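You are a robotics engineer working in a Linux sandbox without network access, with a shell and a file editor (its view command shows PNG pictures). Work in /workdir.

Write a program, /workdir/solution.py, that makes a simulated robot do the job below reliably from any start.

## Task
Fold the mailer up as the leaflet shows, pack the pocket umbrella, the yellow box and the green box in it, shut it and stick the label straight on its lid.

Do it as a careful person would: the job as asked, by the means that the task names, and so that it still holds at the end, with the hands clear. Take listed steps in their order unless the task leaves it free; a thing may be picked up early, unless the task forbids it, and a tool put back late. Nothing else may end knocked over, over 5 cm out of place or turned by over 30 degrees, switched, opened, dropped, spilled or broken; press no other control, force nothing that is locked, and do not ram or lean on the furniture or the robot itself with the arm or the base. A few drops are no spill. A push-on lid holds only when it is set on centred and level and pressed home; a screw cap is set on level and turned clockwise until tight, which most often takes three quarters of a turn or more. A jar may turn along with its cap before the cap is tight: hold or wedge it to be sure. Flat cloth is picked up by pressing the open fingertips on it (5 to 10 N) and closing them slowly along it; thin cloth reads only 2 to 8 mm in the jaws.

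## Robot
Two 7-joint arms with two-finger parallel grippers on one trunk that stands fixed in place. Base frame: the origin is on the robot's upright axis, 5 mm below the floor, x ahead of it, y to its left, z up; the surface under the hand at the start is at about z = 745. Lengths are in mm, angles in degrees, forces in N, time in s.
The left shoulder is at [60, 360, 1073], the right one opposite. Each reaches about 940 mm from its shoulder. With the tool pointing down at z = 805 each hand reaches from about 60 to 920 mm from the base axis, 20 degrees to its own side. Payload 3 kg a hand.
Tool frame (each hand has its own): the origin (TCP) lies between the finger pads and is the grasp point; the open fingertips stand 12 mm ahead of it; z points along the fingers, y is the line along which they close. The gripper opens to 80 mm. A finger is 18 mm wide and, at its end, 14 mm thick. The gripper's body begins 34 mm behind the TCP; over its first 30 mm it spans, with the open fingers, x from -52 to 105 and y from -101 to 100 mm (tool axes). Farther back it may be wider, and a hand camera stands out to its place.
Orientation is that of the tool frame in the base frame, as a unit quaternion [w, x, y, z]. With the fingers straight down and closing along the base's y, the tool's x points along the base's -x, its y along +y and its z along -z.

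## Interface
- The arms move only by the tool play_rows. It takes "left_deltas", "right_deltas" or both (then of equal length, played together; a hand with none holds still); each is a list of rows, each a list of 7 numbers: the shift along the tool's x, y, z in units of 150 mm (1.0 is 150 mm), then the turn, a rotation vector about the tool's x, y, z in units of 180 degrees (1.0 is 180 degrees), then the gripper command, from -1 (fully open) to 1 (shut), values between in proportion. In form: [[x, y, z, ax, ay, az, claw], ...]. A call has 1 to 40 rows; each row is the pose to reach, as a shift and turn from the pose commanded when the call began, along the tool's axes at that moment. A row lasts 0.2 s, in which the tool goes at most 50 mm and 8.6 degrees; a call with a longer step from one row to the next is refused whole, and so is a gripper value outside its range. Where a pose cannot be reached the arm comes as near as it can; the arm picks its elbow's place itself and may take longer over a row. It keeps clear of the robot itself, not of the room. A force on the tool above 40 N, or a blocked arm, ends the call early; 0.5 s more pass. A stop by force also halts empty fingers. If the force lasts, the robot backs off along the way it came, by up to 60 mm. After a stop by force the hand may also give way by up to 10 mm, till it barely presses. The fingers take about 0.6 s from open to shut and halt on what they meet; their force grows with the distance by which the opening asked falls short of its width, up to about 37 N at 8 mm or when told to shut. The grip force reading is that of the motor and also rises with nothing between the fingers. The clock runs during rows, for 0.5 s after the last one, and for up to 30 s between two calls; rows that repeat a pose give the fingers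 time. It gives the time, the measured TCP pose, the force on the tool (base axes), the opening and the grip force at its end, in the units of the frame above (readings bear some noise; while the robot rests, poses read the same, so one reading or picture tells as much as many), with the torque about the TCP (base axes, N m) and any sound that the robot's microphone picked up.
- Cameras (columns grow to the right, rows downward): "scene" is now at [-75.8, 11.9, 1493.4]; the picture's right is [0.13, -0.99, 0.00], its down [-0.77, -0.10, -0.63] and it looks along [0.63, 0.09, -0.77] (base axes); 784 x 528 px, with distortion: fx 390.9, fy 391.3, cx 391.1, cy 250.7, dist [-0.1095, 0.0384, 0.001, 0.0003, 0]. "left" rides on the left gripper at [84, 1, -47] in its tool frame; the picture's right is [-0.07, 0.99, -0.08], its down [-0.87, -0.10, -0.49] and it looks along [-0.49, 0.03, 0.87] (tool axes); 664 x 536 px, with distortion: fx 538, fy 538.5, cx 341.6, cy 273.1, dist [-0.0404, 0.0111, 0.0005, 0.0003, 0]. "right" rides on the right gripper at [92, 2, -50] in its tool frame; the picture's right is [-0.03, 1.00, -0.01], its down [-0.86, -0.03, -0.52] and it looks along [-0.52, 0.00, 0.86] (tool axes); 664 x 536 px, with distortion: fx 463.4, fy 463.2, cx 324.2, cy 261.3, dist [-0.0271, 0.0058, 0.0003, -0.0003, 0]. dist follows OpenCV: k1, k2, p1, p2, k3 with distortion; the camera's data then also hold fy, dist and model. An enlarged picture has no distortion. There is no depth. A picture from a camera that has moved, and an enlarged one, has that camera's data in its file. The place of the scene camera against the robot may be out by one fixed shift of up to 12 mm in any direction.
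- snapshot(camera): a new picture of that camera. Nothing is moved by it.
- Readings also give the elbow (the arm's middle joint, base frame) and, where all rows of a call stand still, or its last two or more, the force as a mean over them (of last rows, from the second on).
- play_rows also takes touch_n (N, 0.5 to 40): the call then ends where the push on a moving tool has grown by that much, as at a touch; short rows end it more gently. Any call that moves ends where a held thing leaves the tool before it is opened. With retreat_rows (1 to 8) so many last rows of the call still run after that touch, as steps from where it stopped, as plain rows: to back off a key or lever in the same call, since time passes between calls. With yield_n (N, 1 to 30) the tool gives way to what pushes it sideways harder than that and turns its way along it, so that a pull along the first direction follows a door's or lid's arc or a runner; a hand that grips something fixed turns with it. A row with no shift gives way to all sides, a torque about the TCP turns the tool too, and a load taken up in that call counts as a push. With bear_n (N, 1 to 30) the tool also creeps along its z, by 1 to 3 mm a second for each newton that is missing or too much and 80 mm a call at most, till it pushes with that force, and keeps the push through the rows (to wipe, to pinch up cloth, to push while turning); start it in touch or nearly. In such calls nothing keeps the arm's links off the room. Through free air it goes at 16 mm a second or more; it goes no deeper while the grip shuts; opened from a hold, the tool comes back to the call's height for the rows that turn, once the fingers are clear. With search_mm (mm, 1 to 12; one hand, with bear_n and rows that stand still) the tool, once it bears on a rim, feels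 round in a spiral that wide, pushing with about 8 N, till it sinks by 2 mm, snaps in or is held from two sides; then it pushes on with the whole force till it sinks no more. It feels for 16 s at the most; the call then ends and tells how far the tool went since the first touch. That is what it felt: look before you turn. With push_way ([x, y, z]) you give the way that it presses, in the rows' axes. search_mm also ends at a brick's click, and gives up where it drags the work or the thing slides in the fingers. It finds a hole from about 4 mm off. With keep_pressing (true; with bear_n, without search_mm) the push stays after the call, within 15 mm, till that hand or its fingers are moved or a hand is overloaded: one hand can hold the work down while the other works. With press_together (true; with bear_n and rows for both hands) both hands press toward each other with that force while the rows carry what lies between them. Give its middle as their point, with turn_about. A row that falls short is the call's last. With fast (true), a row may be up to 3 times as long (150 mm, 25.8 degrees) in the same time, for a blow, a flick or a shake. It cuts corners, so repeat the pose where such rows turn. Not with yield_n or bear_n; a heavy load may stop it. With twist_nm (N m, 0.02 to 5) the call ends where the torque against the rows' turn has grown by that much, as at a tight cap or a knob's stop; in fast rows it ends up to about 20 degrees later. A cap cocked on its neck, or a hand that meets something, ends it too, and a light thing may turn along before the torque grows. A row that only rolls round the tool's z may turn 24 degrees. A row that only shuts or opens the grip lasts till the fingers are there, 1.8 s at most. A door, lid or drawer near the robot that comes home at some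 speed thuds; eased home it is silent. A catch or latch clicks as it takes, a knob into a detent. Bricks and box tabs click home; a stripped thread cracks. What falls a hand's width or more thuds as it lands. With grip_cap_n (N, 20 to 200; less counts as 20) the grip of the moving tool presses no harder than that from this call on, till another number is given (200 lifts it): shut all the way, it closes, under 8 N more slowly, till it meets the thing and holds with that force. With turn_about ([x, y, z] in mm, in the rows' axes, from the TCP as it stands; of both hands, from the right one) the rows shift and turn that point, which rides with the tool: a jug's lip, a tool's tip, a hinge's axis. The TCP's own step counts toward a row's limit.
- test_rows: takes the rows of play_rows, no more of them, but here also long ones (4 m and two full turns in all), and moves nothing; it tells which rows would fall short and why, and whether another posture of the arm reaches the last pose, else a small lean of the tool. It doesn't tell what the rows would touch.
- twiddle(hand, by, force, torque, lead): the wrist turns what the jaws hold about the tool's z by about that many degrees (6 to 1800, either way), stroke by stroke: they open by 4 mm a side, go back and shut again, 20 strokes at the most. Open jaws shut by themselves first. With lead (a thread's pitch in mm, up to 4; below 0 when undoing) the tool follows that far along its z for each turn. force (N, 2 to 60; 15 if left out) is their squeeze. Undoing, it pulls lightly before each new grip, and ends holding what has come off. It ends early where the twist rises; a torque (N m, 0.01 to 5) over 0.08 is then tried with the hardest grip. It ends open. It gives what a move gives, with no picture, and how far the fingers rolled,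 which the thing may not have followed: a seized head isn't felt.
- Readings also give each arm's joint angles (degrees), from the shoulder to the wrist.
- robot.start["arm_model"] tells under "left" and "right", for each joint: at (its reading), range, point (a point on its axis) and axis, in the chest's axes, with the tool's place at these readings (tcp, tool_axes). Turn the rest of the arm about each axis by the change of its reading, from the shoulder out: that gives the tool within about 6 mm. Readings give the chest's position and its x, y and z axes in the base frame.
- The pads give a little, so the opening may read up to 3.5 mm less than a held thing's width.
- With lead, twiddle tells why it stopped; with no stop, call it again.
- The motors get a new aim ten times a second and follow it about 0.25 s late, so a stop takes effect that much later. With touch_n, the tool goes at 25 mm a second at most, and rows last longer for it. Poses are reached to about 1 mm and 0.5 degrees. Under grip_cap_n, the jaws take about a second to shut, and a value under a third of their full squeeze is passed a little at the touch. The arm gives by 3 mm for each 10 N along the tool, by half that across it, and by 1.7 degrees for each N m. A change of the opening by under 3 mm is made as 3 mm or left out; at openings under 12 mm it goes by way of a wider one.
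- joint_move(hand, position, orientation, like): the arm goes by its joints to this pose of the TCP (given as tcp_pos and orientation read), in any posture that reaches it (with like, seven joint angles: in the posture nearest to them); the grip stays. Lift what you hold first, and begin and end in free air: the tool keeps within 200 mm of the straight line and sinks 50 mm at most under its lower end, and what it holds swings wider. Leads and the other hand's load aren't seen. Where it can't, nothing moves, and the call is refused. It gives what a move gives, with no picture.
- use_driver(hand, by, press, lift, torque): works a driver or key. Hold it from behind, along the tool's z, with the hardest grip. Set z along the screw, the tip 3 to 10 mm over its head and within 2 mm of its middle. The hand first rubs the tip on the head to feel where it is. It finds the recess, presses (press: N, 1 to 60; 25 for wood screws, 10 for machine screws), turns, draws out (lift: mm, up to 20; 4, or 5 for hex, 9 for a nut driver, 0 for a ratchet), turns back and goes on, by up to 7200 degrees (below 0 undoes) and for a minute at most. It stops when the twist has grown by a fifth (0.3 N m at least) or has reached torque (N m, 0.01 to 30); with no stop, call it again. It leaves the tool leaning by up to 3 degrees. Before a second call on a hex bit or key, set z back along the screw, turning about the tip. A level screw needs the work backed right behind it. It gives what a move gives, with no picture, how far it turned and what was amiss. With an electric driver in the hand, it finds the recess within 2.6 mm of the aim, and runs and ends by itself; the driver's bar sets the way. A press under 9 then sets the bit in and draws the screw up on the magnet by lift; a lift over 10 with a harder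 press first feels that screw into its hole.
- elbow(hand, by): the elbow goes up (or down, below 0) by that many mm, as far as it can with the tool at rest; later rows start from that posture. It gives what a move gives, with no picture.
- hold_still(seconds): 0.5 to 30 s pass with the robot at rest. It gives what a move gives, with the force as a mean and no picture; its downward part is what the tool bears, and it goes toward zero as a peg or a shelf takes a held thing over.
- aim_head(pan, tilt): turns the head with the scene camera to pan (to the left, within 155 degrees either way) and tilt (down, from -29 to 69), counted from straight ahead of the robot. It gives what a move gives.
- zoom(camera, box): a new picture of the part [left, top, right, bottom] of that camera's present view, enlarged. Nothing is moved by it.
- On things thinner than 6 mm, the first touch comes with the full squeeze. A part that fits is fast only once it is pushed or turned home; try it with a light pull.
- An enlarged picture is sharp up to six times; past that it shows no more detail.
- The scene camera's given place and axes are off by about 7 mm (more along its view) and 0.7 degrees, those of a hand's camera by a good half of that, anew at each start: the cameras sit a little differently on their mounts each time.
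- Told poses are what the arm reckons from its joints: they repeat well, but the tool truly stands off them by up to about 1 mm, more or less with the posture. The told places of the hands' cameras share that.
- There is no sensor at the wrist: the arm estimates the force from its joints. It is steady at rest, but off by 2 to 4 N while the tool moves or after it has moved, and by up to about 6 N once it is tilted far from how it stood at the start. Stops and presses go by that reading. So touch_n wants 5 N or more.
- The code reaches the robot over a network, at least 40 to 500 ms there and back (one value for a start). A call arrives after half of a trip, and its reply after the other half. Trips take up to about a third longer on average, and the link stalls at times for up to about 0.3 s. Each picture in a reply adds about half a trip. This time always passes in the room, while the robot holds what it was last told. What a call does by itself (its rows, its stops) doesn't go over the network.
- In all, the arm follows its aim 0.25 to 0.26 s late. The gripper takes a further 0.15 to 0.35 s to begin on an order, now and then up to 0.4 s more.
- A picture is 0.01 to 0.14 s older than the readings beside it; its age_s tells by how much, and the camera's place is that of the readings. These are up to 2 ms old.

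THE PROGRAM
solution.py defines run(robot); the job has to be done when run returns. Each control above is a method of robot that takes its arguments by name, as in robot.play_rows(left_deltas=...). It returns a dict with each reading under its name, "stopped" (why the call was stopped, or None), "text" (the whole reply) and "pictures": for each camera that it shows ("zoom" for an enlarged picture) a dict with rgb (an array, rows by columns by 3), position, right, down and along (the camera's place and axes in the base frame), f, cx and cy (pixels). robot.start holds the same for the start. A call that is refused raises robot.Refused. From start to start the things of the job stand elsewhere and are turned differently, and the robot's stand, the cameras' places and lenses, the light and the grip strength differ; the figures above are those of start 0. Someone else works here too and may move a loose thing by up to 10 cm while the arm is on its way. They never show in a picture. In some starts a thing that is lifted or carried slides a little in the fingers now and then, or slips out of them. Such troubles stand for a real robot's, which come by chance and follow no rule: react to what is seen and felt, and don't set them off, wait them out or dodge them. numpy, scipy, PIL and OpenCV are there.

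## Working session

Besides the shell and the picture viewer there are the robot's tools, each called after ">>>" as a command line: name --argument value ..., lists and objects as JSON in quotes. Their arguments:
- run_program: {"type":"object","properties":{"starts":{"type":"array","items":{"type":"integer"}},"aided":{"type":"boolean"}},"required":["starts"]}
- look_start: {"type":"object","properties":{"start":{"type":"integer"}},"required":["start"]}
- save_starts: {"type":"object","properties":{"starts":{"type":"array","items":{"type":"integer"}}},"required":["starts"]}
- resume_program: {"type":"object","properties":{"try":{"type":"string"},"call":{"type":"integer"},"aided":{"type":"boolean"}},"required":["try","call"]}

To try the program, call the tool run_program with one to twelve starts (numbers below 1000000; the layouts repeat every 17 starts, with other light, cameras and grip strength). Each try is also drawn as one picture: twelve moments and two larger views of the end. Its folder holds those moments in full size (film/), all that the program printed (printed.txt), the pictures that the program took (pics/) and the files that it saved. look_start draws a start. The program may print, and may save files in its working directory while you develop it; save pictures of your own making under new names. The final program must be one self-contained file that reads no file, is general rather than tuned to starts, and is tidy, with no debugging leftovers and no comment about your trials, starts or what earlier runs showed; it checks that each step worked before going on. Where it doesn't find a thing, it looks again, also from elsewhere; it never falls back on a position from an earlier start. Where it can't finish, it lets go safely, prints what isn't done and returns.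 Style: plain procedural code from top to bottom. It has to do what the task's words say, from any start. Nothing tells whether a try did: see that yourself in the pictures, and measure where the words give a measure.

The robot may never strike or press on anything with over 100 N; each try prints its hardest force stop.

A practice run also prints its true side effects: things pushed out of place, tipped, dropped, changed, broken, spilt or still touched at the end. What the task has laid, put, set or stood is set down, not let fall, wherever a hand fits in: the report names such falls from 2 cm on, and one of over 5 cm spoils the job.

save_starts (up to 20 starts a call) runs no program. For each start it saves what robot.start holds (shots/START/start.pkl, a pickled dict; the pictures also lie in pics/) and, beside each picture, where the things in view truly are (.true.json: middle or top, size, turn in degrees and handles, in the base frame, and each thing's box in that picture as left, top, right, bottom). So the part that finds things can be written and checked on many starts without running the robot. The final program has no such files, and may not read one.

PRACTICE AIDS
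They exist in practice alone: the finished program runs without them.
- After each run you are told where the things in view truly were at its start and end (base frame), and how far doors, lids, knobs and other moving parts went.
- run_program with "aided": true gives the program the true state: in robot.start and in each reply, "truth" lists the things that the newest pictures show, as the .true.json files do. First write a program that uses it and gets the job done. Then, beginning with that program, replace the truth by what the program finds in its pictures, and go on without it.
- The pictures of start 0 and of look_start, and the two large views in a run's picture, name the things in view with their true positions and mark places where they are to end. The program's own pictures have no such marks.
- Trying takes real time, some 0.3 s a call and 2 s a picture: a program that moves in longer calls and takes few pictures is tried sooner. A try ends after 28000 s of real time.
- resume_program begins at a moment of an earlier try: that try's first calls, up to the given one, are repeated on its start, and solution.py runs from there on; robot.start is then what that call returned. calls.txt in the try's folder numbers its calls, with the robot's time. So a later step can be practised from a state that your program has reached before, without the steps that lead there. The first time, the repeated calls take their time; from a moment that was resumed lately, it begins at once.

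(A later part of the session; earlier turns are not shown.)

```bash
cd /workdir && cat src/30_survey.py src/35_room.py src/40_start.py
```

```text
# ---------------------------------------------------------------- looking round

def withdraw(*hands):
    """Takes hands up and out of the scene camera's view, into an easy posture."""
    for hand in hands:
        rise = state["table"][2, 3] + 200 - aim(hand)[2, 3]
        if rise > 0:
            go({hand: [above(hand, aim(hand), height) for height in (rise / 2, rise)]}, 45)
    for hand in hands:
        rest = pose([390, -440 * SIDE[hand], 1090], leaning(180 + 90 * SIDE[hand]))
        if any(gap(aim(hand), rest) > 5):
            swing(hand, rest)


def let_go():
    """Sets down what the hands carry, opens them and takes them clear."""
    for hand in HANDS:
        width = reading(hand, "grip_width")
        settle(hand)
        if state["opening"][hand] == 0 and width > 20:
            go({hand: up(aim(hand), state["table"][2, 3] + 16 - aim(hand)[2, 3])}, 4, touch_n=8)
        jaws(hand, min(width + 15, 80))
        go({hand: back(aim(hand), 70)}, 15)
    withdraw(*HANDS)


def feel(hand, goal, force=6):
    """Goes down slowly till the fingers touch, and tells how far above the goal that was."""
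    if not go({hand: up(goal, -25)}, 2, touch_n=force):
        raise Trouble(f"the {hand} hand felt nothing under it")
    return measured(hand)[2, 3] - goal[2, 3]


def find_blank():
    """Finds the flat blank anywhere on the table."""
    state["scene"] = look("scene")
    rough = search_blank(state["scene"], state["table"][2, 3])
    return fit_mailer([look_at(carry(rough, BLANK_MIDDLE), 270)], rough, [20, 20, 0 if "tint" in state else 20, 0, 0, 5])[::2]


def calibrate():
    """Finds the blank and the table, and calibrates the cameras on the blank from several sides."""
    for head in (None, (0, 55), (20, 45), (-20, 45)):
        if head:
            state["robot"].aim_head(pan=head[0], tilt=head[1])
        blank, share = find_blank()
        if share > 0.45:
            break
    else:
        raise Trouble("the flat mailer was not found")
    middle = carry(blank, BLANK_MIDDLE)
    views, heights = [look_at(middle, 270)], []
    for hand, side in SIDE.items():
        for camera in 180 + side * np.array([120, 30, -60]):
            glide(hand, (pose(middle + [100 * cos(camera) - 40, 100 * sin(camera) - 60 * side, 280], leaning(camera)), 80))
            views.append(look(hand))
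        blank = fit_cameras(views, blank, 15)
        spot = tip(leaning(180 + 45 * side), carry(blank, BLANK_MIDDLE) + [40, -40 * side, CARD])
        glide(hand, (up(spot, 28), 0))
        heights.append(blank[2, 3] + feel(hand, spot))
        withdraw(hand)
    blank[2, 3] = np.mean(heights)
    state["box"] = fit_cameras(views, blank, 0)
    views = {camera: look(camera) for camera in state["mount"]}
    state["table"] = find_table(views["scene"], carry(state["box"], BLANK_MIDDLE))
    state["tint"] = {camera: table_tint(view) for camera, view in views.items()}


def nearest_hand(place):
    return "left" if place[1, 3] > state["box"][1, 3] else "right"


def find(name, hands=HANDS):
    """Finds a thing on the table with the scene camera or, failing that, with the hands' cameras."""
    found = fit_thing([look("scene")], name)
    if found:
        found = fit_thing([look_at(found[0][:3, 3] + 15 * Z, 130)], name, found[0][:3, 3])
    for aside in (None, 400, 200):
        for hand in hands:
            if not found:
                withdraw(hand)
                if aside:
                    glide(hand, state["table"] @ pose([300, -aside * SIDE[hand], 340], leaning(0)))
                found = fit_thing([look(hand)], name) or fit_thing([look("scene")], name)
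                withdraw(hand)
    if not found:
        raise Trouble(f"the {name} was not found")
    state["things"][name] = found
    return found


def locate_mailer(folds, loose=()):
    """Measures where the folded mailer stands. Gives the angles of its folds and the items that show in it."""
    view = look_at(carry(state["box"], [0, 30, 80]), 210)
    frame, folds, share = fit_mailer([view], state["box"], [15, 15, 0, 0, 0, 5], folds, loose, (25, 14, 8, 4, 3))
    keep('locate', [view])
    if share < 0.3:
        raise Trouble("the mailer does not look as it should")
    state["box"] = frame
    check_box("locate", share, {name: folds[name] for name in loose})
    return folds, contents(view)


# ---------------------------------------------------------------- room to work in
# Zones are rectangles (left, right, near, far) of the mailer's frame that the card or the hands sweep low down.

BLANK_ZONE = [(-229, 229, -62, 62), (-205, 205, -120, 120), (-142, 142, 120, 235), (-89, 89, 235, 292)]
CAGE_ZONE = BLANK_ZONE + [(-275, 275, -92, 92), (-193, 193, -180, 180)]
FOLD_ZONE = [(-274, 274, -180, 170), (-298, 298, -122, 40), (-395, 395, -45, 15)]
LID_ZONE = [(-255, 255, -80, 120), (-170, 170, -165, 240)]
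TRAY_ZONE = [(-105, 105, -64, 64), (-142, 142, 55, 100)]
LOW_ZONE = [(-240, 240, -165, 200), (-370, 370, -38, 8)]

HAND_POINTS = np.array([(x, y, z) for x in (-22, 22) for y in range(-101, 102, 20) for z in (-36, -70)]
                       + [(x, y, z) for x, z in ((-52, -42), (-52, -80), (75, -34), (105, -34), (105, -64)) for y in (-20, 20)]
                       + [(x, side * y, z) for x in (-10, 10) for side in (-1, 1) for y, z in ((20, 12), (53, 12), (70, -25))])


def clearance(frames, zone, points):
    """How far the points stay outside a zone, for each of the zone's frames."""
    frames = np.reshape(frames, (-1, 4, 4))
    local = (points - frames[:, None, :3, 3]) @ frames[:, :3, :3]
    u, v = local[..., :1], local[..., 1:2]
    left, right, near, far = np.transpose(zone)
    return np.max([left - u, u - right, near - v, v - far], 0).min((1, 2))


def footprint(name):
    """A thing's frame and its zone in it."""
    place, size = state["things"][name]
    if name == "label feeder":
        return state["label"], [(-61, 61, -22, 98), (-31, 31, -46, 0)]
    return place, [(-size[0] / 2 - 2, size[0] / 2 + 2, -size[1] / 2 - 3, size[1] / 2 + 3)]


def rim_of(name):
    frame, zone = footprint(name)
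    return carry(frame, np.vstack([np.r_[along_outline(rectangle(*part), 15)[0], np.c_[rectangle(*part), np.zeros(4)]]
                                   for part in zone]))


def hand_clearance(poses, names):
    """How far a hand at these poses stays from these things, and from the tray once that is folded."""
    points = np.vstack([carry(tool, HAND_POINTS) for tool in poses])
    obstacles = [(*footprint(name), SIZES[name][2]) for name in names]
    if state["folded"]:
        obstacles.append((state["box"], TRAY_ZONE, WALL + LID))
    gaps = [50]
    for frame, zone, height in obstacles:
        low = points[points[:, 2] < state["table"][2, 3] + height + 8]
        if len(low):
            gaps.append(clearance(frame, zone, low)[0])
    return min(gaps)


def strain(hand, wrists):
    """How far wrist positions lie outside the range in which the arm works well."""
    distance = norm(wrists - SHOULDER[hand], axis=-1)
    return np.maximum(400 - distance, 0) + 3 * np.maximum(distance - 750, 0)


def work_place(zone, turns, wrists):
    """The mailer's pose that keeps a zone off the feeder and suits both arms best."""
    table = state["table"]
    frames = np.array([flat_pose(*carry(table, [depth, aside, 0]), turn) for depth in range(90, 271, 10)
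                       for aside in range(-200, 301, 10) for turn in turns])
    cost = (0.3 * abs(frames[:, 0, 3] - 520) + (frames[:, 1, 3] / 16) ** 2 + 100 * abs(frames[:, 0, 0])
            + 20 * np.maximum(10 - clearance(frames, zone, rim_of("label feeder")), 0))
    for hand in HANDS:
        points = (np.array(wrists) * [SIDE[hand], 1, 1]) @ frames[:, :3, :3].transpose(0, 2, 1) + frames[:, None, :3, 3]
        cost += strain(hand, points).max(1)
    return frames[cost.argmin()]


def blank_route():
    """Poses that turn the blank's lid away from the robot and leave its front edge just over the table's."""
    table, start = state["table"], inv(state["table"]) @ state["box"]
    corners = np.vstack([panel[3] for panel in PANELS.values()])
    first, turn = heading(start[:3, 0]), wrap(-90 - heading(start[:3, 0]))
    asides = carry(start, BLANK_MIDDLE)[1], carry(inv(table), [table[0, 3] + 100, 70, 0])[1]
    deepest = [(corners @ start[0, :2]).max() + start[0, 3], *[np.clip(745 - table[0, 3], 320, 440)] * 2, 390]
    route = [state["box"]]
    for part in np.linspace(0, 1, int(abs(turn) / 5) + 4):
        turned = rot(Z, first + part * turn)
        depth = np.interp(part, [0, 0.2, 0.8, 1], deepest) if abs(turn) > 40 else np.interp(part, [0, 1], deepest[::3])
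        place = [depth - (corners @ turned[0, :2]).max(), np.interp(part, [0, 1], asides) - turned[1] @ BLANK_MIDDLE, 0]
        frames = np.array([table @ pose(place + shift * Y, turned) for shift in range(0, 400, 3)])
        route.append(frames[np.argmax(clearance(frames, CAGE_ZONE, rim_of("label feeder")) > 15)])
    return [between(route[0], route[1], part) for part in (0, 0.25, 0.5, 0.75)] + route[1:]


def plan_work():
    state["route"] = blank_route()
    state["places"] = {"folding": work_place(FOLD_ZONE, (-100, -95, -90, -85), [(75, -62, 250), (390, -15, 200), (140, -100, 250)]),
                       "packing": work_place(LID_ZONE, (-90, -85), [(250, -50, 270), (300, 150, 230), (270, 210, 180), (0, -100, 270)])}


def room_for(name, place, turning):
    """How clear an item at this place is of the work, and how much room it leaves the hand that takes it."""
    rim = carry(place @ inv(state["things"][name][0]), rim_of(name))
    gaps = [clearance(list(state["places"].values()), LOW_ZONE, rim).min(),
            clearance(*footprint("label feeder"), place[None, :3, 3])[0] - 115]
    if turning:
        gaps.append(clearance(state["route"], BLANK_ZONE, rim).min())
    return min(gaps + [clearance(*footprint(other), rim)[0] - 20 for other in state["things"] if other != name])


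def parking_place(hand, name, turning):
    """The nearest place where the item is out of the way, and easy to take later."""
    place, size = state["things"][name]
    border = int(size[0] / 2) + 30
    spots = [carry(state["table"], [depth, side * aside, 0]) for side in (-1, 1) for aside in range(600 - border, 100, -20)
             for depth in range(border, (560 if aside > 330 + border else 440) - border, 20)]
    return min((pose(spot, place[:3, :3]) for spot in spots),
               key=lambda spot: 0.2 * gap(spot, place)[0] + 10 * max(25 - room_for(name, spot, turning), 0)
               + max(strain(taker, spot[:3, 3] + 230 * Z) for taker in (hand, nearest_hand(spot))))


# ---------------------------------------------------------------- taking things up

def grasps(name, packing):
    """The ways to take an item, as (effort, opening, waypoints): along or across it, upright or leaning."""
    place, size = state["things"][name]
    is_box = name != "pocket umbrella"
    for quarter, lean in product(range(4), [0] if packing else [0, 20, 35, 47, -15]):
        camera = heading(place[:3, 0]) + 90 * quarter
        upright, leant = leaning(camera), leaning(camera) @ rot(Y, lean)
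        middle = place[:3, 3] + max(8 * is_box, 4 + 7 * abs(sin(lean))) * Z
        if quarter % 2 and is_box:
            # One finger first slides the box a little, so that the other is sure to pass its far end.
            for finger in (-40, 40):
                tilted, along = rot(upright[:, 0], np.copysign(17, finger)) @ leant, upright[:, 1] * np.sign(finger)
                end = middle + along * size[0] / 2
                yield 30 + abs(lean), 80, [tip(tilted, end + 8 * along, finger), tip(tilted, end - 3 * along, finger),
                                           tip(leant, end - 3 * along, finger), tip(leant, middle - 3 * along)]
        elif quarter % 2 == 0 and not (is_box and packing):
            for shift, turn in [(10, 0)] if packing else product((0, -15, 15), (0, -20, 20)):
                yield (abs(lean) + abs(shift) + 2 * abs(turn), min(size[1] + 34 + abs(turn), 80),
                       [tip(rot(Z, turn) @ leant, middle + shift * upright[:, 0])])


def grasp_room(name, way):
    return hand_clearance(way, [other for other in state["things"] if other != name])


def best_grasp(hand, name, packing):
    def cost(effort, way):
        turned, strained = abs(twist(hand, way[0])), strain(hand, wrist(way[0]))
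        return (effort + 0.1 * turned + 10 * max(turned - 130, 0) + 0.1 * strained + 2 * max(strained - 70, 0)
                + 25 * max(9 - grasp_room(name, way), 0))

    return min(((cost(effort, way), opening, way) for effort, opening, way in grasps(name, packing)), key=lambda grasp: grasp[0])


def turn_to(hand, goal):
    """Waypoints to a pose that turn the hand the way its wrist allows."""
    start = aim(hand)
    halfway = between(start, goal, 0.5)
    if abs(twist(hand, goal) - twist(hand, start)) > 120:
        halfway = pose(halfway[:3, 3], leaning(0))
        halfway = pose(halfway[:3, 3], leaning((twist(hand, start) + twist(hand, goal)) / 2 - twist(hand, halfway)))
    return [halfway, goal]


def take(hand, name, packing):
    """Looks at an item from close by, grips it, and tells how wide the grip is."""
    for attempt in range(4):
        expected = state["things"][name][0][:3, 3]
        _, opening, way = best_grasp(hand, name, packing)
        swing(hand, above(hand, pose(expected, leaning(heading(way[-1][:3, 0]))) @ pose(35 * X), 165))
        jaws(hand, 80)
        views = [look(hand), look_at(expected, 130)]
        place, size = state["things"][name] = fit_thing(views, name, expected) or fit_thing(views[:1], name, expected) or find(name, [hand])
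        moved = norm(place[:3, 3] - expected)
        if moved > 25:
            continue
        check_item(name, views)
        _, opening, way = best_grasp(hand, name, packing)
        if grasp_room(name, way) < 3:
            raise Trouble(f"the hand has no room at the {name}")
        glide(hand, turn_to(hand, above(hand, way[0], 100)) + [(above(hand, way[0], 55), opening)])
        view = look(hand)
        if lies_there(view, name) or (attempt > 1 and moved < 3):
            if not (go({hand: [up(way[0], 25), way[0]]}, 6, touch_n=12) or go({hand: way}, 6, 3)):
                width = jaws(hand, 0, grip_cap_n=20)
                if abs(width - size[0 if len(way) > 1 else 1]) < 10:
                    return width
                jaws(hand, opening)
        else:
            keep('moved', [view])
        log('again', name)
        glide(hand, [up(aim(hand), 30), above(hand, way[0], 150)])
    raise Trouble(f"the {name} could not be taken up")


def lift_over(hand, name, goal):
    """Waypoints that carry an item to above a pose, as low as the feeder allows."""
    line = np.linspace(aim(hand)[:3, 3], goal[:3, 3], 20)
    height = 42 if clearance(*footprint("label feeder"), line)[0] > state["things"][name][1][0] / 2 + 30 else 95
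    return [above(hand, tool, height) for tool in [aim(hand)] + turn_to(hand, goal)]


def park(name, turning):
    hand = nearest_hand(state["things"][name][0])
    if turning and best_grasp(hand, name, False)[0] > best_grasp(OTHER[hand], name, False)[0] + 45:
        hand = OTHER[hand]
    withdraw(OTHER[hand])
    width = take(hand, name, False)
    place, size = state["things"][name]
    spot = parking_place(hand, name, turning)
    goal = spot @ inv(place) @ aim(hand)
    move(hand, lift_over(hand, name, goal) + [up(goal, 12)], 25)
    go({hand: up(goal, 0.5)}, 4, touch_n=8)
    jaws(hand, min(width + 20, 80))
    glide(hand, [up(aim(hand), 30), above(hand, aim(hand), 130)])
    state["things"][name] = spot, size


def clear_room():
    for attempt in range(7):
        blocking = [name for name in ITEMS if room_for(name, state["things"][name][0], True) < 5]
        if not blocking:
            return
        try:
            park(blocking[-1], True)
        except Trouble as trouble:
            print(f"Trying again: {trouble}.")
            let_go()
            find(blocking[-1])
    raise Trouble(f"the {blocking[-1]} could not be moved out of the way")


# ---------------------------------------------------------------- turning the blank

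def in_corner(corner, quarter, clear=0):
    """The shut fingers standing in the corner between an ear and a side wall, in the mailer's frame."""
    half = np.array([9, 13.8] if quarter % 2 == 0 else [13.8, 9])
    return tip(leaning(90 * quarter), np.r_[corner * ([160.5, 64.5] + half + clear), 1.3])


def best_stand(hand, corner, route):
    """For how many poses of a route the hand can stand in a corner, with what margin, and turned by how many quarters."""
    stands = []
    for quarter in range(4):
        pairs = [[frame @ in_corner(corner, quarter, clear) for clear in (0, 7)] for frame in route]
        turned, strained, room = np.transpose([(abs(twist(hand, pair[0])), strain(hand, wrist(pair[0])),
                                                hand_clearance(pair, ["label feeder"])) for pair in pairs])
        margins = np.minimum(np.minimum(155 - turned, 30) - strained / 5, room - 5)
        count = np.argmax(np.r_[margins < 0, True])
        stands.append((count, margins[:count].min(initial=30) - turned[:count].max(initial=0) / 20, quarter))
    return max(stands)


def plan_stroke(route):
    """The longest first part of a route that two fingers can follow, and each hand's corner and turn."""
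    strokes = []
    for corner in np.array([(1, 1), (1, -1), (-1, 1), (-1, -1)]):
        slants = np.array([abs(wrap(heading(frame[:2, :2] @ (corner * [170, 75])) + 90)) for frame in route])
        for limit, worth in ((72, 1), (95, 0.2)):
            if slants[0] <= limit:
                part = route[:np.argmax(np.r_[slants > limit, True])]
                counts, margins, quarters = zip(*[best_stand(hand, corner * SIDE[hand], part) for hand in HANDS])
                strokes.append((worth * min(counts) + sum(margins) / 100, route[:min(counts)],
                                {hand: (corner * SIDE[hand], quarter) for hand, quarter in zip(HANDS, quarters)}))
    _, part, stands = max(strokes, key=lambda stroke: stroke[0])
    if not part:
        raise Trouble("the hands have no room at the blank")
    return part, stands


def push_blank(route):
    """Slides the blank between two fingers in opposite corners."""
    def stand(hand, frame, clear=0, height=0):
        return up(frame @ in_corner(*stands[hand], clear), height)

    route, stands = plan_stroke(route)
    for hand in HANDS:
        swing(hand, above(hand, stand(hand, route[0], 7), 130))
    both({hand: (above(hand, stand(hand, route[0], 7), 30), 0) for hand in HANDS})
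    if not (go({hand: [stand(hand, route[0], 7, 8), stand(hand, route[0], 6), stand(hand, route[0])] for hand in HANDS}, 4)
            or go({hand: [stand(hand, frame) for frame in route] for hand in HANDS}, 15)):
        go({hand: [stand(hand, route[-1], 2), stand(hand, route[-1], 3, 8)] for hand in HANDS})
    go({hand: above(hand, aim(hand), 20) for hand in HANDS}, 7)


def turn_blank():
    for attempt in range(7):
        withdraw(*HANDS)
        state["box"], share = find_blank()
        check_box("blank", share)
        if share < 0.45:
            raise Trouble("the flat mailer was lost from sight")
        route = blank_route()
        aside, _, _, turn = flat_numbers(inv(route[-1]) @ state["box"])
        overhang = -carry(inv(state["table"]) @ state["box"], [75, -120, 0])[0]
        if 12 < overhang < 32 and abs(aside) < 25 and abs(turn) < 5:
            return
        slack = np.array([2, 7, 0, 1])
        lag = np.clip(flat_numbers(inv(route[-4]) @ route[-1]), -slack, slack)
        push_blank(route + [route[-1] @ flat_pose(*lag)])
    raise Trouble("the blank could not be turned")
```

```bash
cd /workdir && cat src/60_pack.py src/70_shut.py src/80_label.py src/90_job.py; cat dev/dbg.py dev/e28.py dev/e37.py dev/mk dev/final dev/lg
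```

```text
# ---------------------------------------------------------------- packing

def in_tray(hand, v, w, lean):
    """The fingertips on the mailer's middle line, closing along it, the wrist leant to the front."""
    return state["box"] @ tip(leaning(270 + 90 * SIDE[hand], 0, -lean), np.array([10 * SIDE[hand], v, w]))


def bring(hand, name, camera):
    """Carries the held item to the tray's front corner, clear of the lid."""
    u, v, w = (inv(state["box"]) @ aim(hand))[:3, 3]
    beside = at(hand, 270, min(v, 0), w, camera)
    move(hand, lift_over(hand, name, beside) + [at(hand, 220, -55, 100, camera)], 25)


def pack_umbrella(hand):
    """Lays the umbrella in the tray, which bends the lid back, and pushes it to the back wall."""
    take_front_wall(OTHER[hand], 40)
    width = take(hand, "pocket umbrella", True)
    bring(hand, "pocket umbrella", 360)
    move(hand, in_tray(hand, -50, 85, 8))
    move(hand, [in_tray(hand, 10, 76, 8), in_tray(hand, 10, 22, 5)], 10)
    see("umb")
    jaws(hand, width + 7)
    move(hand, [in_tray(hand, 10, 50, 8), (in_tray(hand, -10, 70, 8), 40)], 10)
    jaws(hand, 0)
    move(hand, [in_tray(hand, *key) for key in ((-29, 45, 0), (-29, 25, 0), (-23, 21, 0), (44 - width, 21, 4))], 4)
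    glide(hand, [in_tray(hand, -25, 50, 8), in_tray(hand, -50, 100, 8), at(hand, 230, -60, 115, 360)], 20)
    leave_front_wall(OTHER[hand])
    see("umb")


def pack_box(hand, name, side):
    """Lays a small box in a front corner of the tray."""
    length = take(hand, name, True)
    slant = leaning(270, -15 * side)
    over = [state["box"] @ tip(slant, np.array([side * u, -28, w]), side * length / 2) for u, w in
            ((68 - length, 85), (76 - length, 40), (78 - length, 15))]
    bring(hand, name, 300)
    move(hand, over[0])
    go({hand: over[1:]}, 5, touch_n=15)
    jaws(hand, length + 6)
    glide(hand, over[1::-1] + [at(hand, 230, -60, 115, 300)], 20)
    see("box")


def left_behind(name):
    """Whether an item still shows on the table near its last place."""
    found = fit_thing([look("scene")], name, state["things"][name][0][:3, 3])
    return found and clearance(state["box"], TRAY_ZONE, found[0][None, :3, 3])[0] > 10


def pack():
    for attempt in range(10):
        withdraw(*HANDS)
        inside = locate_mailer({**TRAY, "lid": -15}, ["lid"])[1]
        for name in inside:
            if name in state["things"] and not left_behind(name):
                del state["things"][name]
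        missing = [name for name in ITEMS if name in state["things"]]
        if not missing:
            items()
            return
        name = missing[0]
        hand = nearest_hand(find(name)[0])
        taken = [np.sign(inside[other]) for other in ITEMS[1:] if other in inside and other not in missing]
        try:
            cost, _, way = best_grasp(hand, name, True)
            if grasp_room(name, way) < 6 or cost > 150 and room_for(name, state["things"][name][0], False) < -10:
                park(name, False)
            elif name == "pocket umbrella":
                pack_umbrella(hand)
            else:
                pack_box(hand, name, -(taken + [SIDE[hand]])[0])
        except Trouble as trouble:
            print(f"Trying again: {trouble}.")
            let_go()
    raise Trouble(f"the {name} could not be packed")


# ---------------------------------------------------------------- shutting the lid

def lid_frame(angle):
    """On the lid's crease: x along it, y out of the lid's outer face, z along the lid."""
    return state["box"] @ pose([0, HALF_DEPTH, WALL + 1.5], rot(X, angle))


def wing_frame(hand, angle, lid):
    return lid_frame(lid) @ pose([SIDE[hand] * WING_HINGE, 0, 0], rot(Z, -SIDE[hand] * angle))


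def flap_frame(angle, lid):
    return lid_frame(lid) @ pose([0, 0, LID], rot(X, angle))


def on_wing(hand, angle, lid):
    side = SIDE[hand]
    return wing_frame(hand, angle, lid) @ pose([side * 44, 0, 66], leaning(270 + side * 90, side * 52))


def on_flap(angle, lid):
    return flap_frame(angle, lid) @ pose([70, 0, 39], leaning(180, 60))


def crease_flap(lid):
    take_front_wall("left", 40)
    grasp = on_flap(0, lid)
    ready("right", 220)
    glide("right", [(at("right", 260, 40, 260, 180, 45), 40), back(grasp, 90), back(grasp, 40)])
    move("right", grasp, 12)
    jaws("right", 0, grip_cap_n=200)
    move("right", [on_flap(*key) for key in np.linspace((0, lid), (115, lid), 24)])
    move("right", [on_flap(angle, lid) for angle in range(110, 59, -5)])
    jaws("right", 30)
    glide("right", [back(aim("right"), 60), at("right", 260, 20, 230, 220, 20)])
    leave_front_wall("left")


def crease_wings(lid):
    for hand in HANDS:
        ready(hand, 360)
    both({hand: [(back(on_wing(hand, 0, lid), 90), 40), back(on_wing(hand, 0, lid), 45)] for hand in HANDS}, 30)
    both({hand: on_wing(hand, 0, lid) for hand in HANDS}, 12)
    both({hand: (aim(hand), 0) for hand in HANDS})
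    keys = [(0, 0, lid), (35, 35, -27), (120, 35, -27), (47, 47, -27), (47, 120, -27), (35, 35, -27)]
    for first, second in zip(keys, keys[1:]):
        both({hand: [on_wing(hand, key[index], key[2]) for key in np.linspace(first, second, 13)[1:]]
              for index, hand in enumerate(HANDS)}, 20, 8)
        if max(second) > 100: see('wing', state["box"])
    both({hand: (aim(hand), 60) for hand in HANDS})
    both({hand: [up(back(aim(hand), 35), 20), at(hand, 230, 0, 190, 300, 20)] for hand in HANDS})


def round_wing(hand, lid, slope, along=73, slant=27, out=0, behind=0):
    """The shut fingers behind the lid and the palm on the wing's corner, slanting so that it holds the tray back."""
    side = SIDE[hand]
    fingers = np.array([-side * cos(20) * cos(slant), cos(20) * sin(slant), -sin(20)])
    place = carry(lid_frame(lid), [side * (92 + out), 1.5 + behind, along])
    return tip(lid_frame(slope)[:3, :3] @ axes(fingers, Z), place, -13 * side, -9, -5), 0


def drawn(waypoint, distance):
    return back(waypoint[0], distance), waypoint[1]


def lower_by_wings(lid):
    """Folds the wings in and creases the lid so far down that it keeps them inside the walls."""
    for hand in HANDS:
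        ready(hand, 240)
    both({hand: [at(hand, 220, 90, 190, 220, 35), round_wing(hand, lid, lid + 6, out=60, behind=30)] for hand in HANDS})
    both({hand: round_wing(hand, lid, lid + 6, behind=12) for hand in HANDS}, 8)
    see('fork', state['box'])
    keys = [*np.linspace((lid, lid + 6), (14, 20), 6), (22, 20, 67), (30, 19, 63), (37, 15, 62, 24), (42, 12, 62, 10),
            (48, 15, 62, -3), (58, 20, 62, -3), (68, 25, 62, -3), (75, 30, 62, -3)]
    both({hand: [round_wing(hand, *key) for key in keys] for hand in HANDS}, 10)
    see('lower', state["box"])
    both({hand: [round_wing(hand, 58, 20, 62, -3), round_wing(hand, 30, 15, 62, -3), at(hand, 220, 50, 170, 240, 35)]
          for hand in HANDS})


def round_hinge(lid, clear=0):
    """One fingertip on the lid and the other behind the back wall."""
    front = carry(inv(state["box"]) @ lid_frame(lid), [-35, 1.5, 62])
    rear = np.array([-35, HALF_DEPTH + 1.5 + clear, 45])
    fingers = cos(30) * unit(np.cross(rear - front, X)) + sin(30) * X
    return state["box"] @ tip(axes(fingers, -X), (front + rear) / 2, 0, 8), min(norm(rear - front), 80)


def before_flap(flap, lid, radius=36, clear=0):
    place = carry(flap_frame(flap, lid), [-25, 1.5 + clear, radius])
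    return tip(state["box"][:3, :3] @ leaning(270, 0, -20), place, 0, -8), 50


def tuck_flap(lid):
    box = state["box"]
    ready("left", 300)
    ready("right", 270)
    glide("left", [at("left", 150, 70, 200, 330, 20), drawn(round_hinge(lid, 10), 40)])
    move("left", [round_hinge(lid, 10), round_hinge(57)], 6)
    glide("right", [at("right", 120, -70, 200, 290, 20), before_flap(55, 56, 36, 50)])
    move("right", [before_flap(flap, 57) for flap in range(50, 116, 5)], 6)
    see('tuck', box)
    keys = ((113, 60, 36), (111, 64, 35), (108, 68, 32), (104, 72, 28), (100, 76, 22))
    both({"left": [round_hinge(key[1]) for key in keys], "right": [before_flap(*key) for key in keys]}, 4)
    see('tuck', box)
    glide("right", [before_flap(100, 76, 18, 20), at("right", 40, -85, 110, 290, 15, -12)])
    move("left", [round_hinge(lid) for lid in (80, 84, 88)], 4)
    glide("right", (at("right", 30, -50, 95, 310, 25, -10), 20))
    go({"right": at("right", 30, -50, 66, 310, 25, -10)}, 5, touch_n=20)
    see('press', box)
    glide("right", [up(aim("right"), 40), at("right", 230, -60, 150, 270)])
    glide("left", [back(aim("left"), 60), at("left", 230, 0, 150, 330)])


def lid_angle(folds):
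    folds = locate_mailer({**TRAY, **folds}, ["lid"])[0]
    return folds["lid"] + folds["back wall"] - 90


def shut():
    creased = {"flap": 57, "left wing": 50, "right wing": 50}
    withdraw(*HANDS)
    lid = lid_angle({"lid": -25})
    crease_flap(lid)
    crease_wings(lid)
    withdraw(*HANDS)
    lower_by_wings(lid_angle({**creased, "lid": lid}))
    withdraw(*HANDS)
    tuck_flap(lid_angle({**SHUT, "lid": 45, "flap": 57}))
    withdraw(*HANDS)
    if locate_mailer(SHUT)[1]:
        raise Trouble("the lid did not stay shut")


# ---------------------------------------------------------------- the label

LABEL_SPOT = pose([25, 0, 60])
# Rows of lean, out, height. The left hand reaches across the lid, so it has to stand steeper.
LAYING = {"right": [(52, 5, 32), (52, 10, 23), (52, 13, 15), (52, 40, 17), (52, 75, 60)],
          "left": [(39, -2, 35), (34, 6, 24), (29, 11, 15), (29, 40, 17), (29, 75, 60)]}


def on_label(hand, lean, out=16, height=0):
    """The pinch on the label's free corner from the hand's own side, in the label's frame."""
    return tip(leaning(270, SIDE[hand] * lean), np.array([SIDE[hand] * out, -38, height]))


def peel_label():
    """Lifts the label off the feeder, and tells with which hand."""
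    withdraw(*HANDS)
    feeder = find("label feeder")
    views = [look_at(feeder[0][:3, 3] + 60 * Z, 130)]
    label = label_on_feeder(views, feeder)[0]
    hand = min(HANDS, key=lambda hand: strain(hand, wrist(label @ on_label(hand, 58))) - 20 * SIDE[hand])
    swing(hand, above(hand, label @ pose(-20 * Y, leaning(270)), 120))
    jaws(hand, 80)
    label, share = label_on_feeder(views + [look(hand)], feeder)
    check_label(label, share)
    if share < 0.3:
        raise Trouble("the label was not found on its feeder")
    grasp = label @ on_label(hand, 58)
    glide(hand, [(up(back(grasp, 45), 60), 30), back(grasp, 45) @ pose(-8 * SIDE[hand] * Y)])
    move(hand, grasp, 5)
    jaws(hand, 0, grip_cap_n=200)
    move(hand, up(grasp, 50), 4)
    move(hand, up(grasp, 100), 10)
    return hand


def fetch_label():
    """Brings the label over the lid. Tells which hand holds it, and how that hand is set off from its planned pinch."""
    for attempt in range(3):
        hand = peel_label()
        move(hand, [state["box"] @ LABEL_SPOT @ on_label(hand, 52, 5, height) for height in (110, 60)], 25)
        ready(OTHER[hand], 360)
        glide(OTHER[hand], (at(OTHER[hand], 85 - 25 * SIDE[hand], 0, 150, 360, 22), 80))
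        planned = up(on_label(hand, 94), 2)
        view = look(OTHER[hand])
        label, share = fit_label([view], aim(hand) @ inv(planned), [5, 5, 0, 5])
        keep('held', [view]); log('held', round(share, 2), flat_numbers(planned @ inv(aim(hand)) @ label))
        if share > 0.3:
            return hand, inv(label @ planned) @ aim(hand)
    raise Trouble("the label did not come along")


def dab(hand, tool):
    move(hand, up(tool, 9))
    feel(hand, tool, 8)


def lay_label():
    """One hand lowers the label's edge on the lid, and the other pins it there while the first lets go."""
    hand, offset = fetch_label()
    other, side, spot = OTHER[hand], SIDE[hand], state["box"] @ LABEL_SPOT
    path = [spot @ on_label(hand, *key) @ offset for key in LAYING[hand]]
    pinning = spot @ tip(leaning(270 - 90 * side, 10 - 32 * side), np.array([-25 * side, 15, 0]), 0, 8)
    move(hand, path[:3], 3)
    glide(other, (up(pinning, 30), 0))
    dab(other, pinning)
    jaws(hand, 10)
    move(hand, path[3], 4)
    glide(hand, [path[4], at(hand, 230, -60, 170)])
    withdraw(hand)
    glide(other, [up(pinning, 30), at(other, 0, 0, 170, 360)])


def label_on_lid():
    """The label's pose, seen from above by the left hand."""
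    glide("left", (at("left", 0, 0, 170, 360), 80))
    view = look("left")
    label, share = fit_label([view], state["box"] @ LABEL_SPOT, [10, 10, 0, 5])
    keep('laid', [view]); check_label(label, share)
    if share < 0.5:
        raise Trouble("the label does not lie on the lid")
    return label


def press_label():
    withdraw("right")
    label = label_on_lid()
    jaws("left", 0)
    for u in (-20, 0, 20):
        for v in (0, -31, 31):
            dab("left", label @ tip(leaning(180), np.array([u, v, 0])))
            move("left", up(aim("left"), 12))
    skew = gap(label_on_lid(), state["box"])[1]
    withdraw(*HANDS)
    if skew > 5:
        raise Trouble(f"the label sits {skew:.0f} degrees askew")


# ---------------------------------------------------------------- the job

def survey():
    withdraw(*HANDS)
    calibrate()
    check_box("cal")
    for name in SIZES:
        find(name)
    feeder = state["things"]["label feeder"]
    state["label"] = label_on_feeder([look_at(feeder[0][:3, 3] + 60 * Z, 130)], feeder)[0]
    plan_work()


def run(robot):
    steps = [(survey, "find the things"), (clear_room, "make room"), (turn_blank, "turn the blank"),
             (raise_walls, "raise the front and back walls"), (fold_all_ears, "fold the ears in"),
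             (fold_right_side, "fold the right side"), (fold_left_side, "fold the left side"),
             (pack, "pack the items"), (shut, "shut the lid"),
             (lay_label, "lay the label on the lid"), (press_label, "press the label on")]
    begin(robot)
    for index, (step, _) in enumerate(steps):
        try:
            step()
        except (Trouble, robot.Refused) as trouble:
            print(f"Stopped: {trouble}. Not done: {', '.join(name for _, name in steps[index:])}.")
            let_go()
            return
    print("The mailer is folded, packed, shut and labelled.")

# ======== debug
import pickle, sys
from PIL import Image
LOG=open('log.txt','w')
def log(*a): LOG.write(' '.join(map(str,a))+'\n'); LOG.flush()
np.set_printoptions(precision=1,suppress=True,linewidth=200)
TRUTH={}; DBG={'n':0,'verbose':True,'k':0}
class Spy:
    def __init__(s,r): s.r=r; s.start=r.start; s.Refused=r.Refused
    def __getattr__(s,n):
        def f(**k):
            DBG['n']+=1; r=getattr(s.r,n)(**k); note(r)
            if n in('play_rows','joint_move'): DBG['text']=r['text']
            return r
        return f
def note(r):
    for t in r.get('truth') or []: TRUTH[t['name']]=t
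_begin=begin
def begin(robot):
    _begin(Spy(robot)); note(robot.start)
    for h in HANDS:
        if reading(h,'finger_force')>8: state['opening'][h]=0
_go=go
def go(paths,*a,**k):
    goal={h:(p[-1] if isinstance(p,list) else p) for h,p in paths.items()}; goal={h:(g[0] if isinstance(g,tuple) else g) for h,g in goal.items()}
    s=_go(paths,*a,**k); r=state['readings']; f=sys._getframe(1)
    while f.f_code.co_name in('move','glide','jaws','both'): f=f.f_back
    extra=[l[-170:] for l in DBG['text'].split('\n') if not l.startswith(('heard: click','time_s','left_','right_','left joints','right joints','chest','head','stop'))]
    if (DBG['verbose'] and f.f_code.co_name not in('bear',)) or extra or (s and 'touch_n' not in k):
        log(f" #{DBG['n']} {f.f_code.co_name}",*[f"{h[0]} e{gap(measured(h),goal[h])} F{np.round(reading(h,'wrist_force')).astype(int)} g{r[h+'_grip_width']}"+(str(reading(h,'joint angles').astype(int)) if s or DBG.get('q') else '') for h in paths],(s or '').replace('the force on the tool passed its limit','force')[:50],extra or '')
    return s
def _proj(c,P):
    P=np.asarray(P,float)-c['position']; z=P@c['along']; x=P@c['right']/z; y=P@c['down']/z
    if c.get('dist') is not None:
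        k1,k2,p1,p2,k3=c['dist']; r2=x*x+y*y; g=1+r2*(k1+r2*(k2+r2*k3)); x,y=x*g,y*g
    return np.array([c['cx']+c['f']*x,c['cy']+c['f']*y])
SHORT={'front wall':'f','back wall':'b','lid':'lid','tuck flap':'flap','front ear':'fe','back ear':'be','outer wall':'H1','wall top':'H2','inner wall':'H3','lid wing':'w'}
def short(n):
    n=n[7:]
    for s in('left ','right '):
        if n.startswith(s): return SHORT.get(n[len(s):],n)+s[0].upper()
    return SHORT.get(n,n)
def see(name,M=None,half=230,cam='scene'):
    R=state['robot']; M=state['box'] if M is None else M
    if name in DBG.get('skip',()): return
    if cam=='scene':
        if 'scene' not in DBG: DBG['scene']=R.snapshot(camera='scene')['pictures']['scene']
        c=DBG['scene']; P=M[:3,3]+[0,0,60]; p=_proj(c,P); w=half*c['f']/((P-c['position'])@c['along'])
        r=R.zoom(camera='scene',box=[int(b) for b in(max(0,p[0]-w),max(0,p[1]-w*.67),min(783,p[0]+w),min(527,p[1]+w*.67))])
    else: r=R.snapshot(camera=cam)
    c=list(r['pictures'].values())[0]; DBG['k']+=1; name='%02d%s'%(DBG['k'],name); T=r.get('truth') or []
    log(f"#{DBG['n']} pic",name,' '.join(f"{short(t['name'])}={t['now']:.1f}" for t in sorted(T,key=lambda t:t['name']) if 'now' in t and abs(t['now'])>1.5 and not(DBG.get('late') and 88<t['now']<91 and short(t['name'])[:2] not in('li','fl','wL','wR'))),*[('at',flat_numbers(inv(state['box'])@true_box())[[0,1,3]].round().astype(int).tolist(),t['tilt']) for t in T if t['name']=='mailer'])
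    DBG['k']-=1; keep(name[2:],[view_of(c,cam)])
def true_box():
    t=TRUTH['mailer']; return pose([*t['centre'][:2],t['foot_top_z'][0]],rot(Z,t['yaw']))
def ang(n): return TRUTH['mailer '+n]['now']
# ======== experiment
def guard(f):
    def run(robot):
        try: f(robot)
        except Exception as e:
            import traceback; log('EXC',repr(e)[:300],[(t.name,t.lineno) for t in traceback.extract_tb(e.__traceback__)[1:]]); see('exc',state['box'],400)
    return run
def angles(name,M):
    R=state['robot']; T={}
    for cam in('left','right','scene'):
        for t in R.snapshot(camera=cam).get('truth') or []: T[t['name']]=t
    log(f"#{DBG['n']} ang",name,' '.join(f"{short(n)}={t['now']:.1f}" for n,t in sorted(T.items()) if 'now' in t and abs(t['now'])>1.5 and not(DBG.get('late') and 88<t['now']<91 and short(t['name'])[:2] not in('li','fl','wL','wR'))),[(t['centre'],t['yaw'],t['tilt']) for t in T.values() if t['name']=='mailer'])
def true_item(name):
    t=TRUTH[name]; return pose([*t['centre'][:2],t['foot_top_z'][0]],rot(Z,t['yaw'])),np.array(t['size'])
def items():
    if not TRUTH: return
    M=true_box()
    log('  items',*[f"{n[:6]} {carry(inv(M),TRUTH[n]['centre'])} y{wrap(TRUTH[n]['yaw']-TRUTH['mailer']['yaw'],180):.0f} t{TRUTH[n]['tilt']}" for n in('pocket umbrella','yellow box','green box')])
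def keep(name,views):
    DBG['k']+=1
    for i,view in enumerate(views):
        v=dict(view); v['tone']=np.round(np.exp(v['tone'])-6).astype('u1'); v['state']={k:x for k,x in state.items() if k not in('robot','scene')}
        pickle.dump((v,state['readings'],dict(TRUTH)),open('%02d%s%d.view'%(DBG['k'],name,i),'wb')); Image.fromarray(v['tone']).save('%02d%s%d.png'%(DBG['k'],name,i))
def check_item(name,views):
    if name in TRUTH:
        p,s=state['things'][name]; P,S=true_item(name); e=(p-P)[:2,3]; t=wrap(heading(p[:3,0])-heading(P[:3,0]),180)
        if norm(e)>(8 if name[0]=='p' else 5) or abs(t)>4 or max(abs(s-S))>8.5: keep(name[:5],views); log(f"#{DBG['n']}",name[:6],'err',e,round(t,1),s-S)
def check_box(name,share=0,folds={}):
    if name=='locate' and not DBG.get('loc') and share>.55 and (not TRUTH or max(abs(flat_numbers(inv(true_box())@state['box'])))<3): return
    log(f"#{DBG['n']}",name,flat_numbers(state['box']).round()[[0,1,3]],round(share,2),'err',flat_numbers(inv(true_box())@state['box']) if TRUTH else '',*[f"{k}={v:.0f}/{TRUTH.get('mailer '+k.replace('wing','lid wing').replace('flap','tuck flap'),{}).get('now')}" for k,v in folds.items()])
def check_label(L=None,share=0):
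    t=TRUTH.get('label'); T=flat_pose(*t['centre'],t['yaw']) if t else None
    log(f"#{DBG['n']} label",*(['on box',flat_numbers(inv(true_box())@T),t['tilt'],t['foot_top_z']] if t else []),*([round(share,2),'err',flat_numbers(inv(T if t else state['box'])@L)] if L is not None else []))
def dump(name):
    LOG.write(f"[{DBG['n']} {name}] "); LOG.flush(); pickle.dump({k:x for k,x in state.items() if k not in('robot','readings')},open(name+'.state','wb'))
def restore(run,name):
    import glob; s=pickle.load(open(glob.glob(f'/workdir/runs/{run}*/{name}.state')[0],'rb')); state.update(s)
def steps(*fs):
    for f in fs: f(); dump(f.__name__)
def brief(name,cams=('scene',),want=None):
    T={}
    for cam in cams:
        for t in state['robot'].snapshot(camera=cam).get('truth') or []: T[t['name']]=t
    d={short(n):t['now'] for n,t in sorted(T.items()) if 'now' in t}
    if 'mailer lid' in T and 'b' not in d:
        p=carry(inv(true_box()),T['mailer lid']['centre']); d['b']=np.degrees(np.arctan2(p[2]-1.5,p[1]-61.6))-T['mailer lid']['now']/2
    log(f"#{DBG['n']}",name,' '.join(f"{k}={v:.1f}" for k,v in d.items() if (k in want.split() if want else abs(v)>1.5)),*[h[0]+str(np.round(reading(h,'wrist_force')@state['box'][:3,:3]).astype(int)) for h in HANDS],flat_numbers(inv(state['box'])@true_box())[[0,1,3]].round().astype(int))
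ALL='survey clear_room turn_blank raise_walls fold_all_ears fold_right_side fold_left_side pack shut lay_label press_label'.split()
def resume(robot,run,name,**k):
    begin(robot); a=state['aim'],state['opening']; restore(run,name); DBG.update(verbose=False,late=1); DBG.update(k); DBG['n']+=1
    if max(gap(aim(h),a[0][h])[0] for h in HANDS)>12: state['aim'],state['opening']=a
def rest(name,last=None): steps(*[globals()[n] for n in ALL[ALL.index(name)+1:ALL.index(last)+1 if last else None]])
def print(*a): log('PRINT',*[str(x)[:110] for x in a])
def run(robot):
    begin(robot); DBG.update(verbose=False,late=1,skip=('ramp','slid','ears','roll','rock','shut','lock','wing','umb','box','door','fork','tuck','press','lower','straddle'))
    steps(*[globals()[n] for n in ALL])
def run(robot):
    begin(robot); withdraw(*HANDS); state['scene']=look('scene'); keep('leaf',[look_at(np.array([859,-85,879]),190)])
#!/bin/bash
cd /workdir; cat src/*.py dev/dbg.py dev/$1.py > solution.py; echo "run=guard(run)" >> solution.py; python3 -m py_compile solution.py
#!/usr/bin/env python3
import glob,re
t=''.join(open(f).read() for f in sorted(glob.glob('/workdir/src/*.py')))
t=''.join(l for l in t.splitlines(True) if not re.match(r'\s*(see|log|keep|items|check_item|check_box|check_label|brief)\(|\s*state\["debug"\]',l))
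t=re.sub(r'\n( +)else:\n(?!\1 )','\n',t)
open('/workdir/solution.py','w').write(t); compile(t,'solution.py','exec')
#!/bin/bash
n=$1; [ -z "$n" ] && n=$(ls /workdir/runs | sort | tail -1 | cut -d_ -f1)
for d in /workdir/runs/$n*; do echo $d; cut -c1-${W:-330} $d/log.txt | grep -E "${G:-.}" | tail -${T:-400}; done
```

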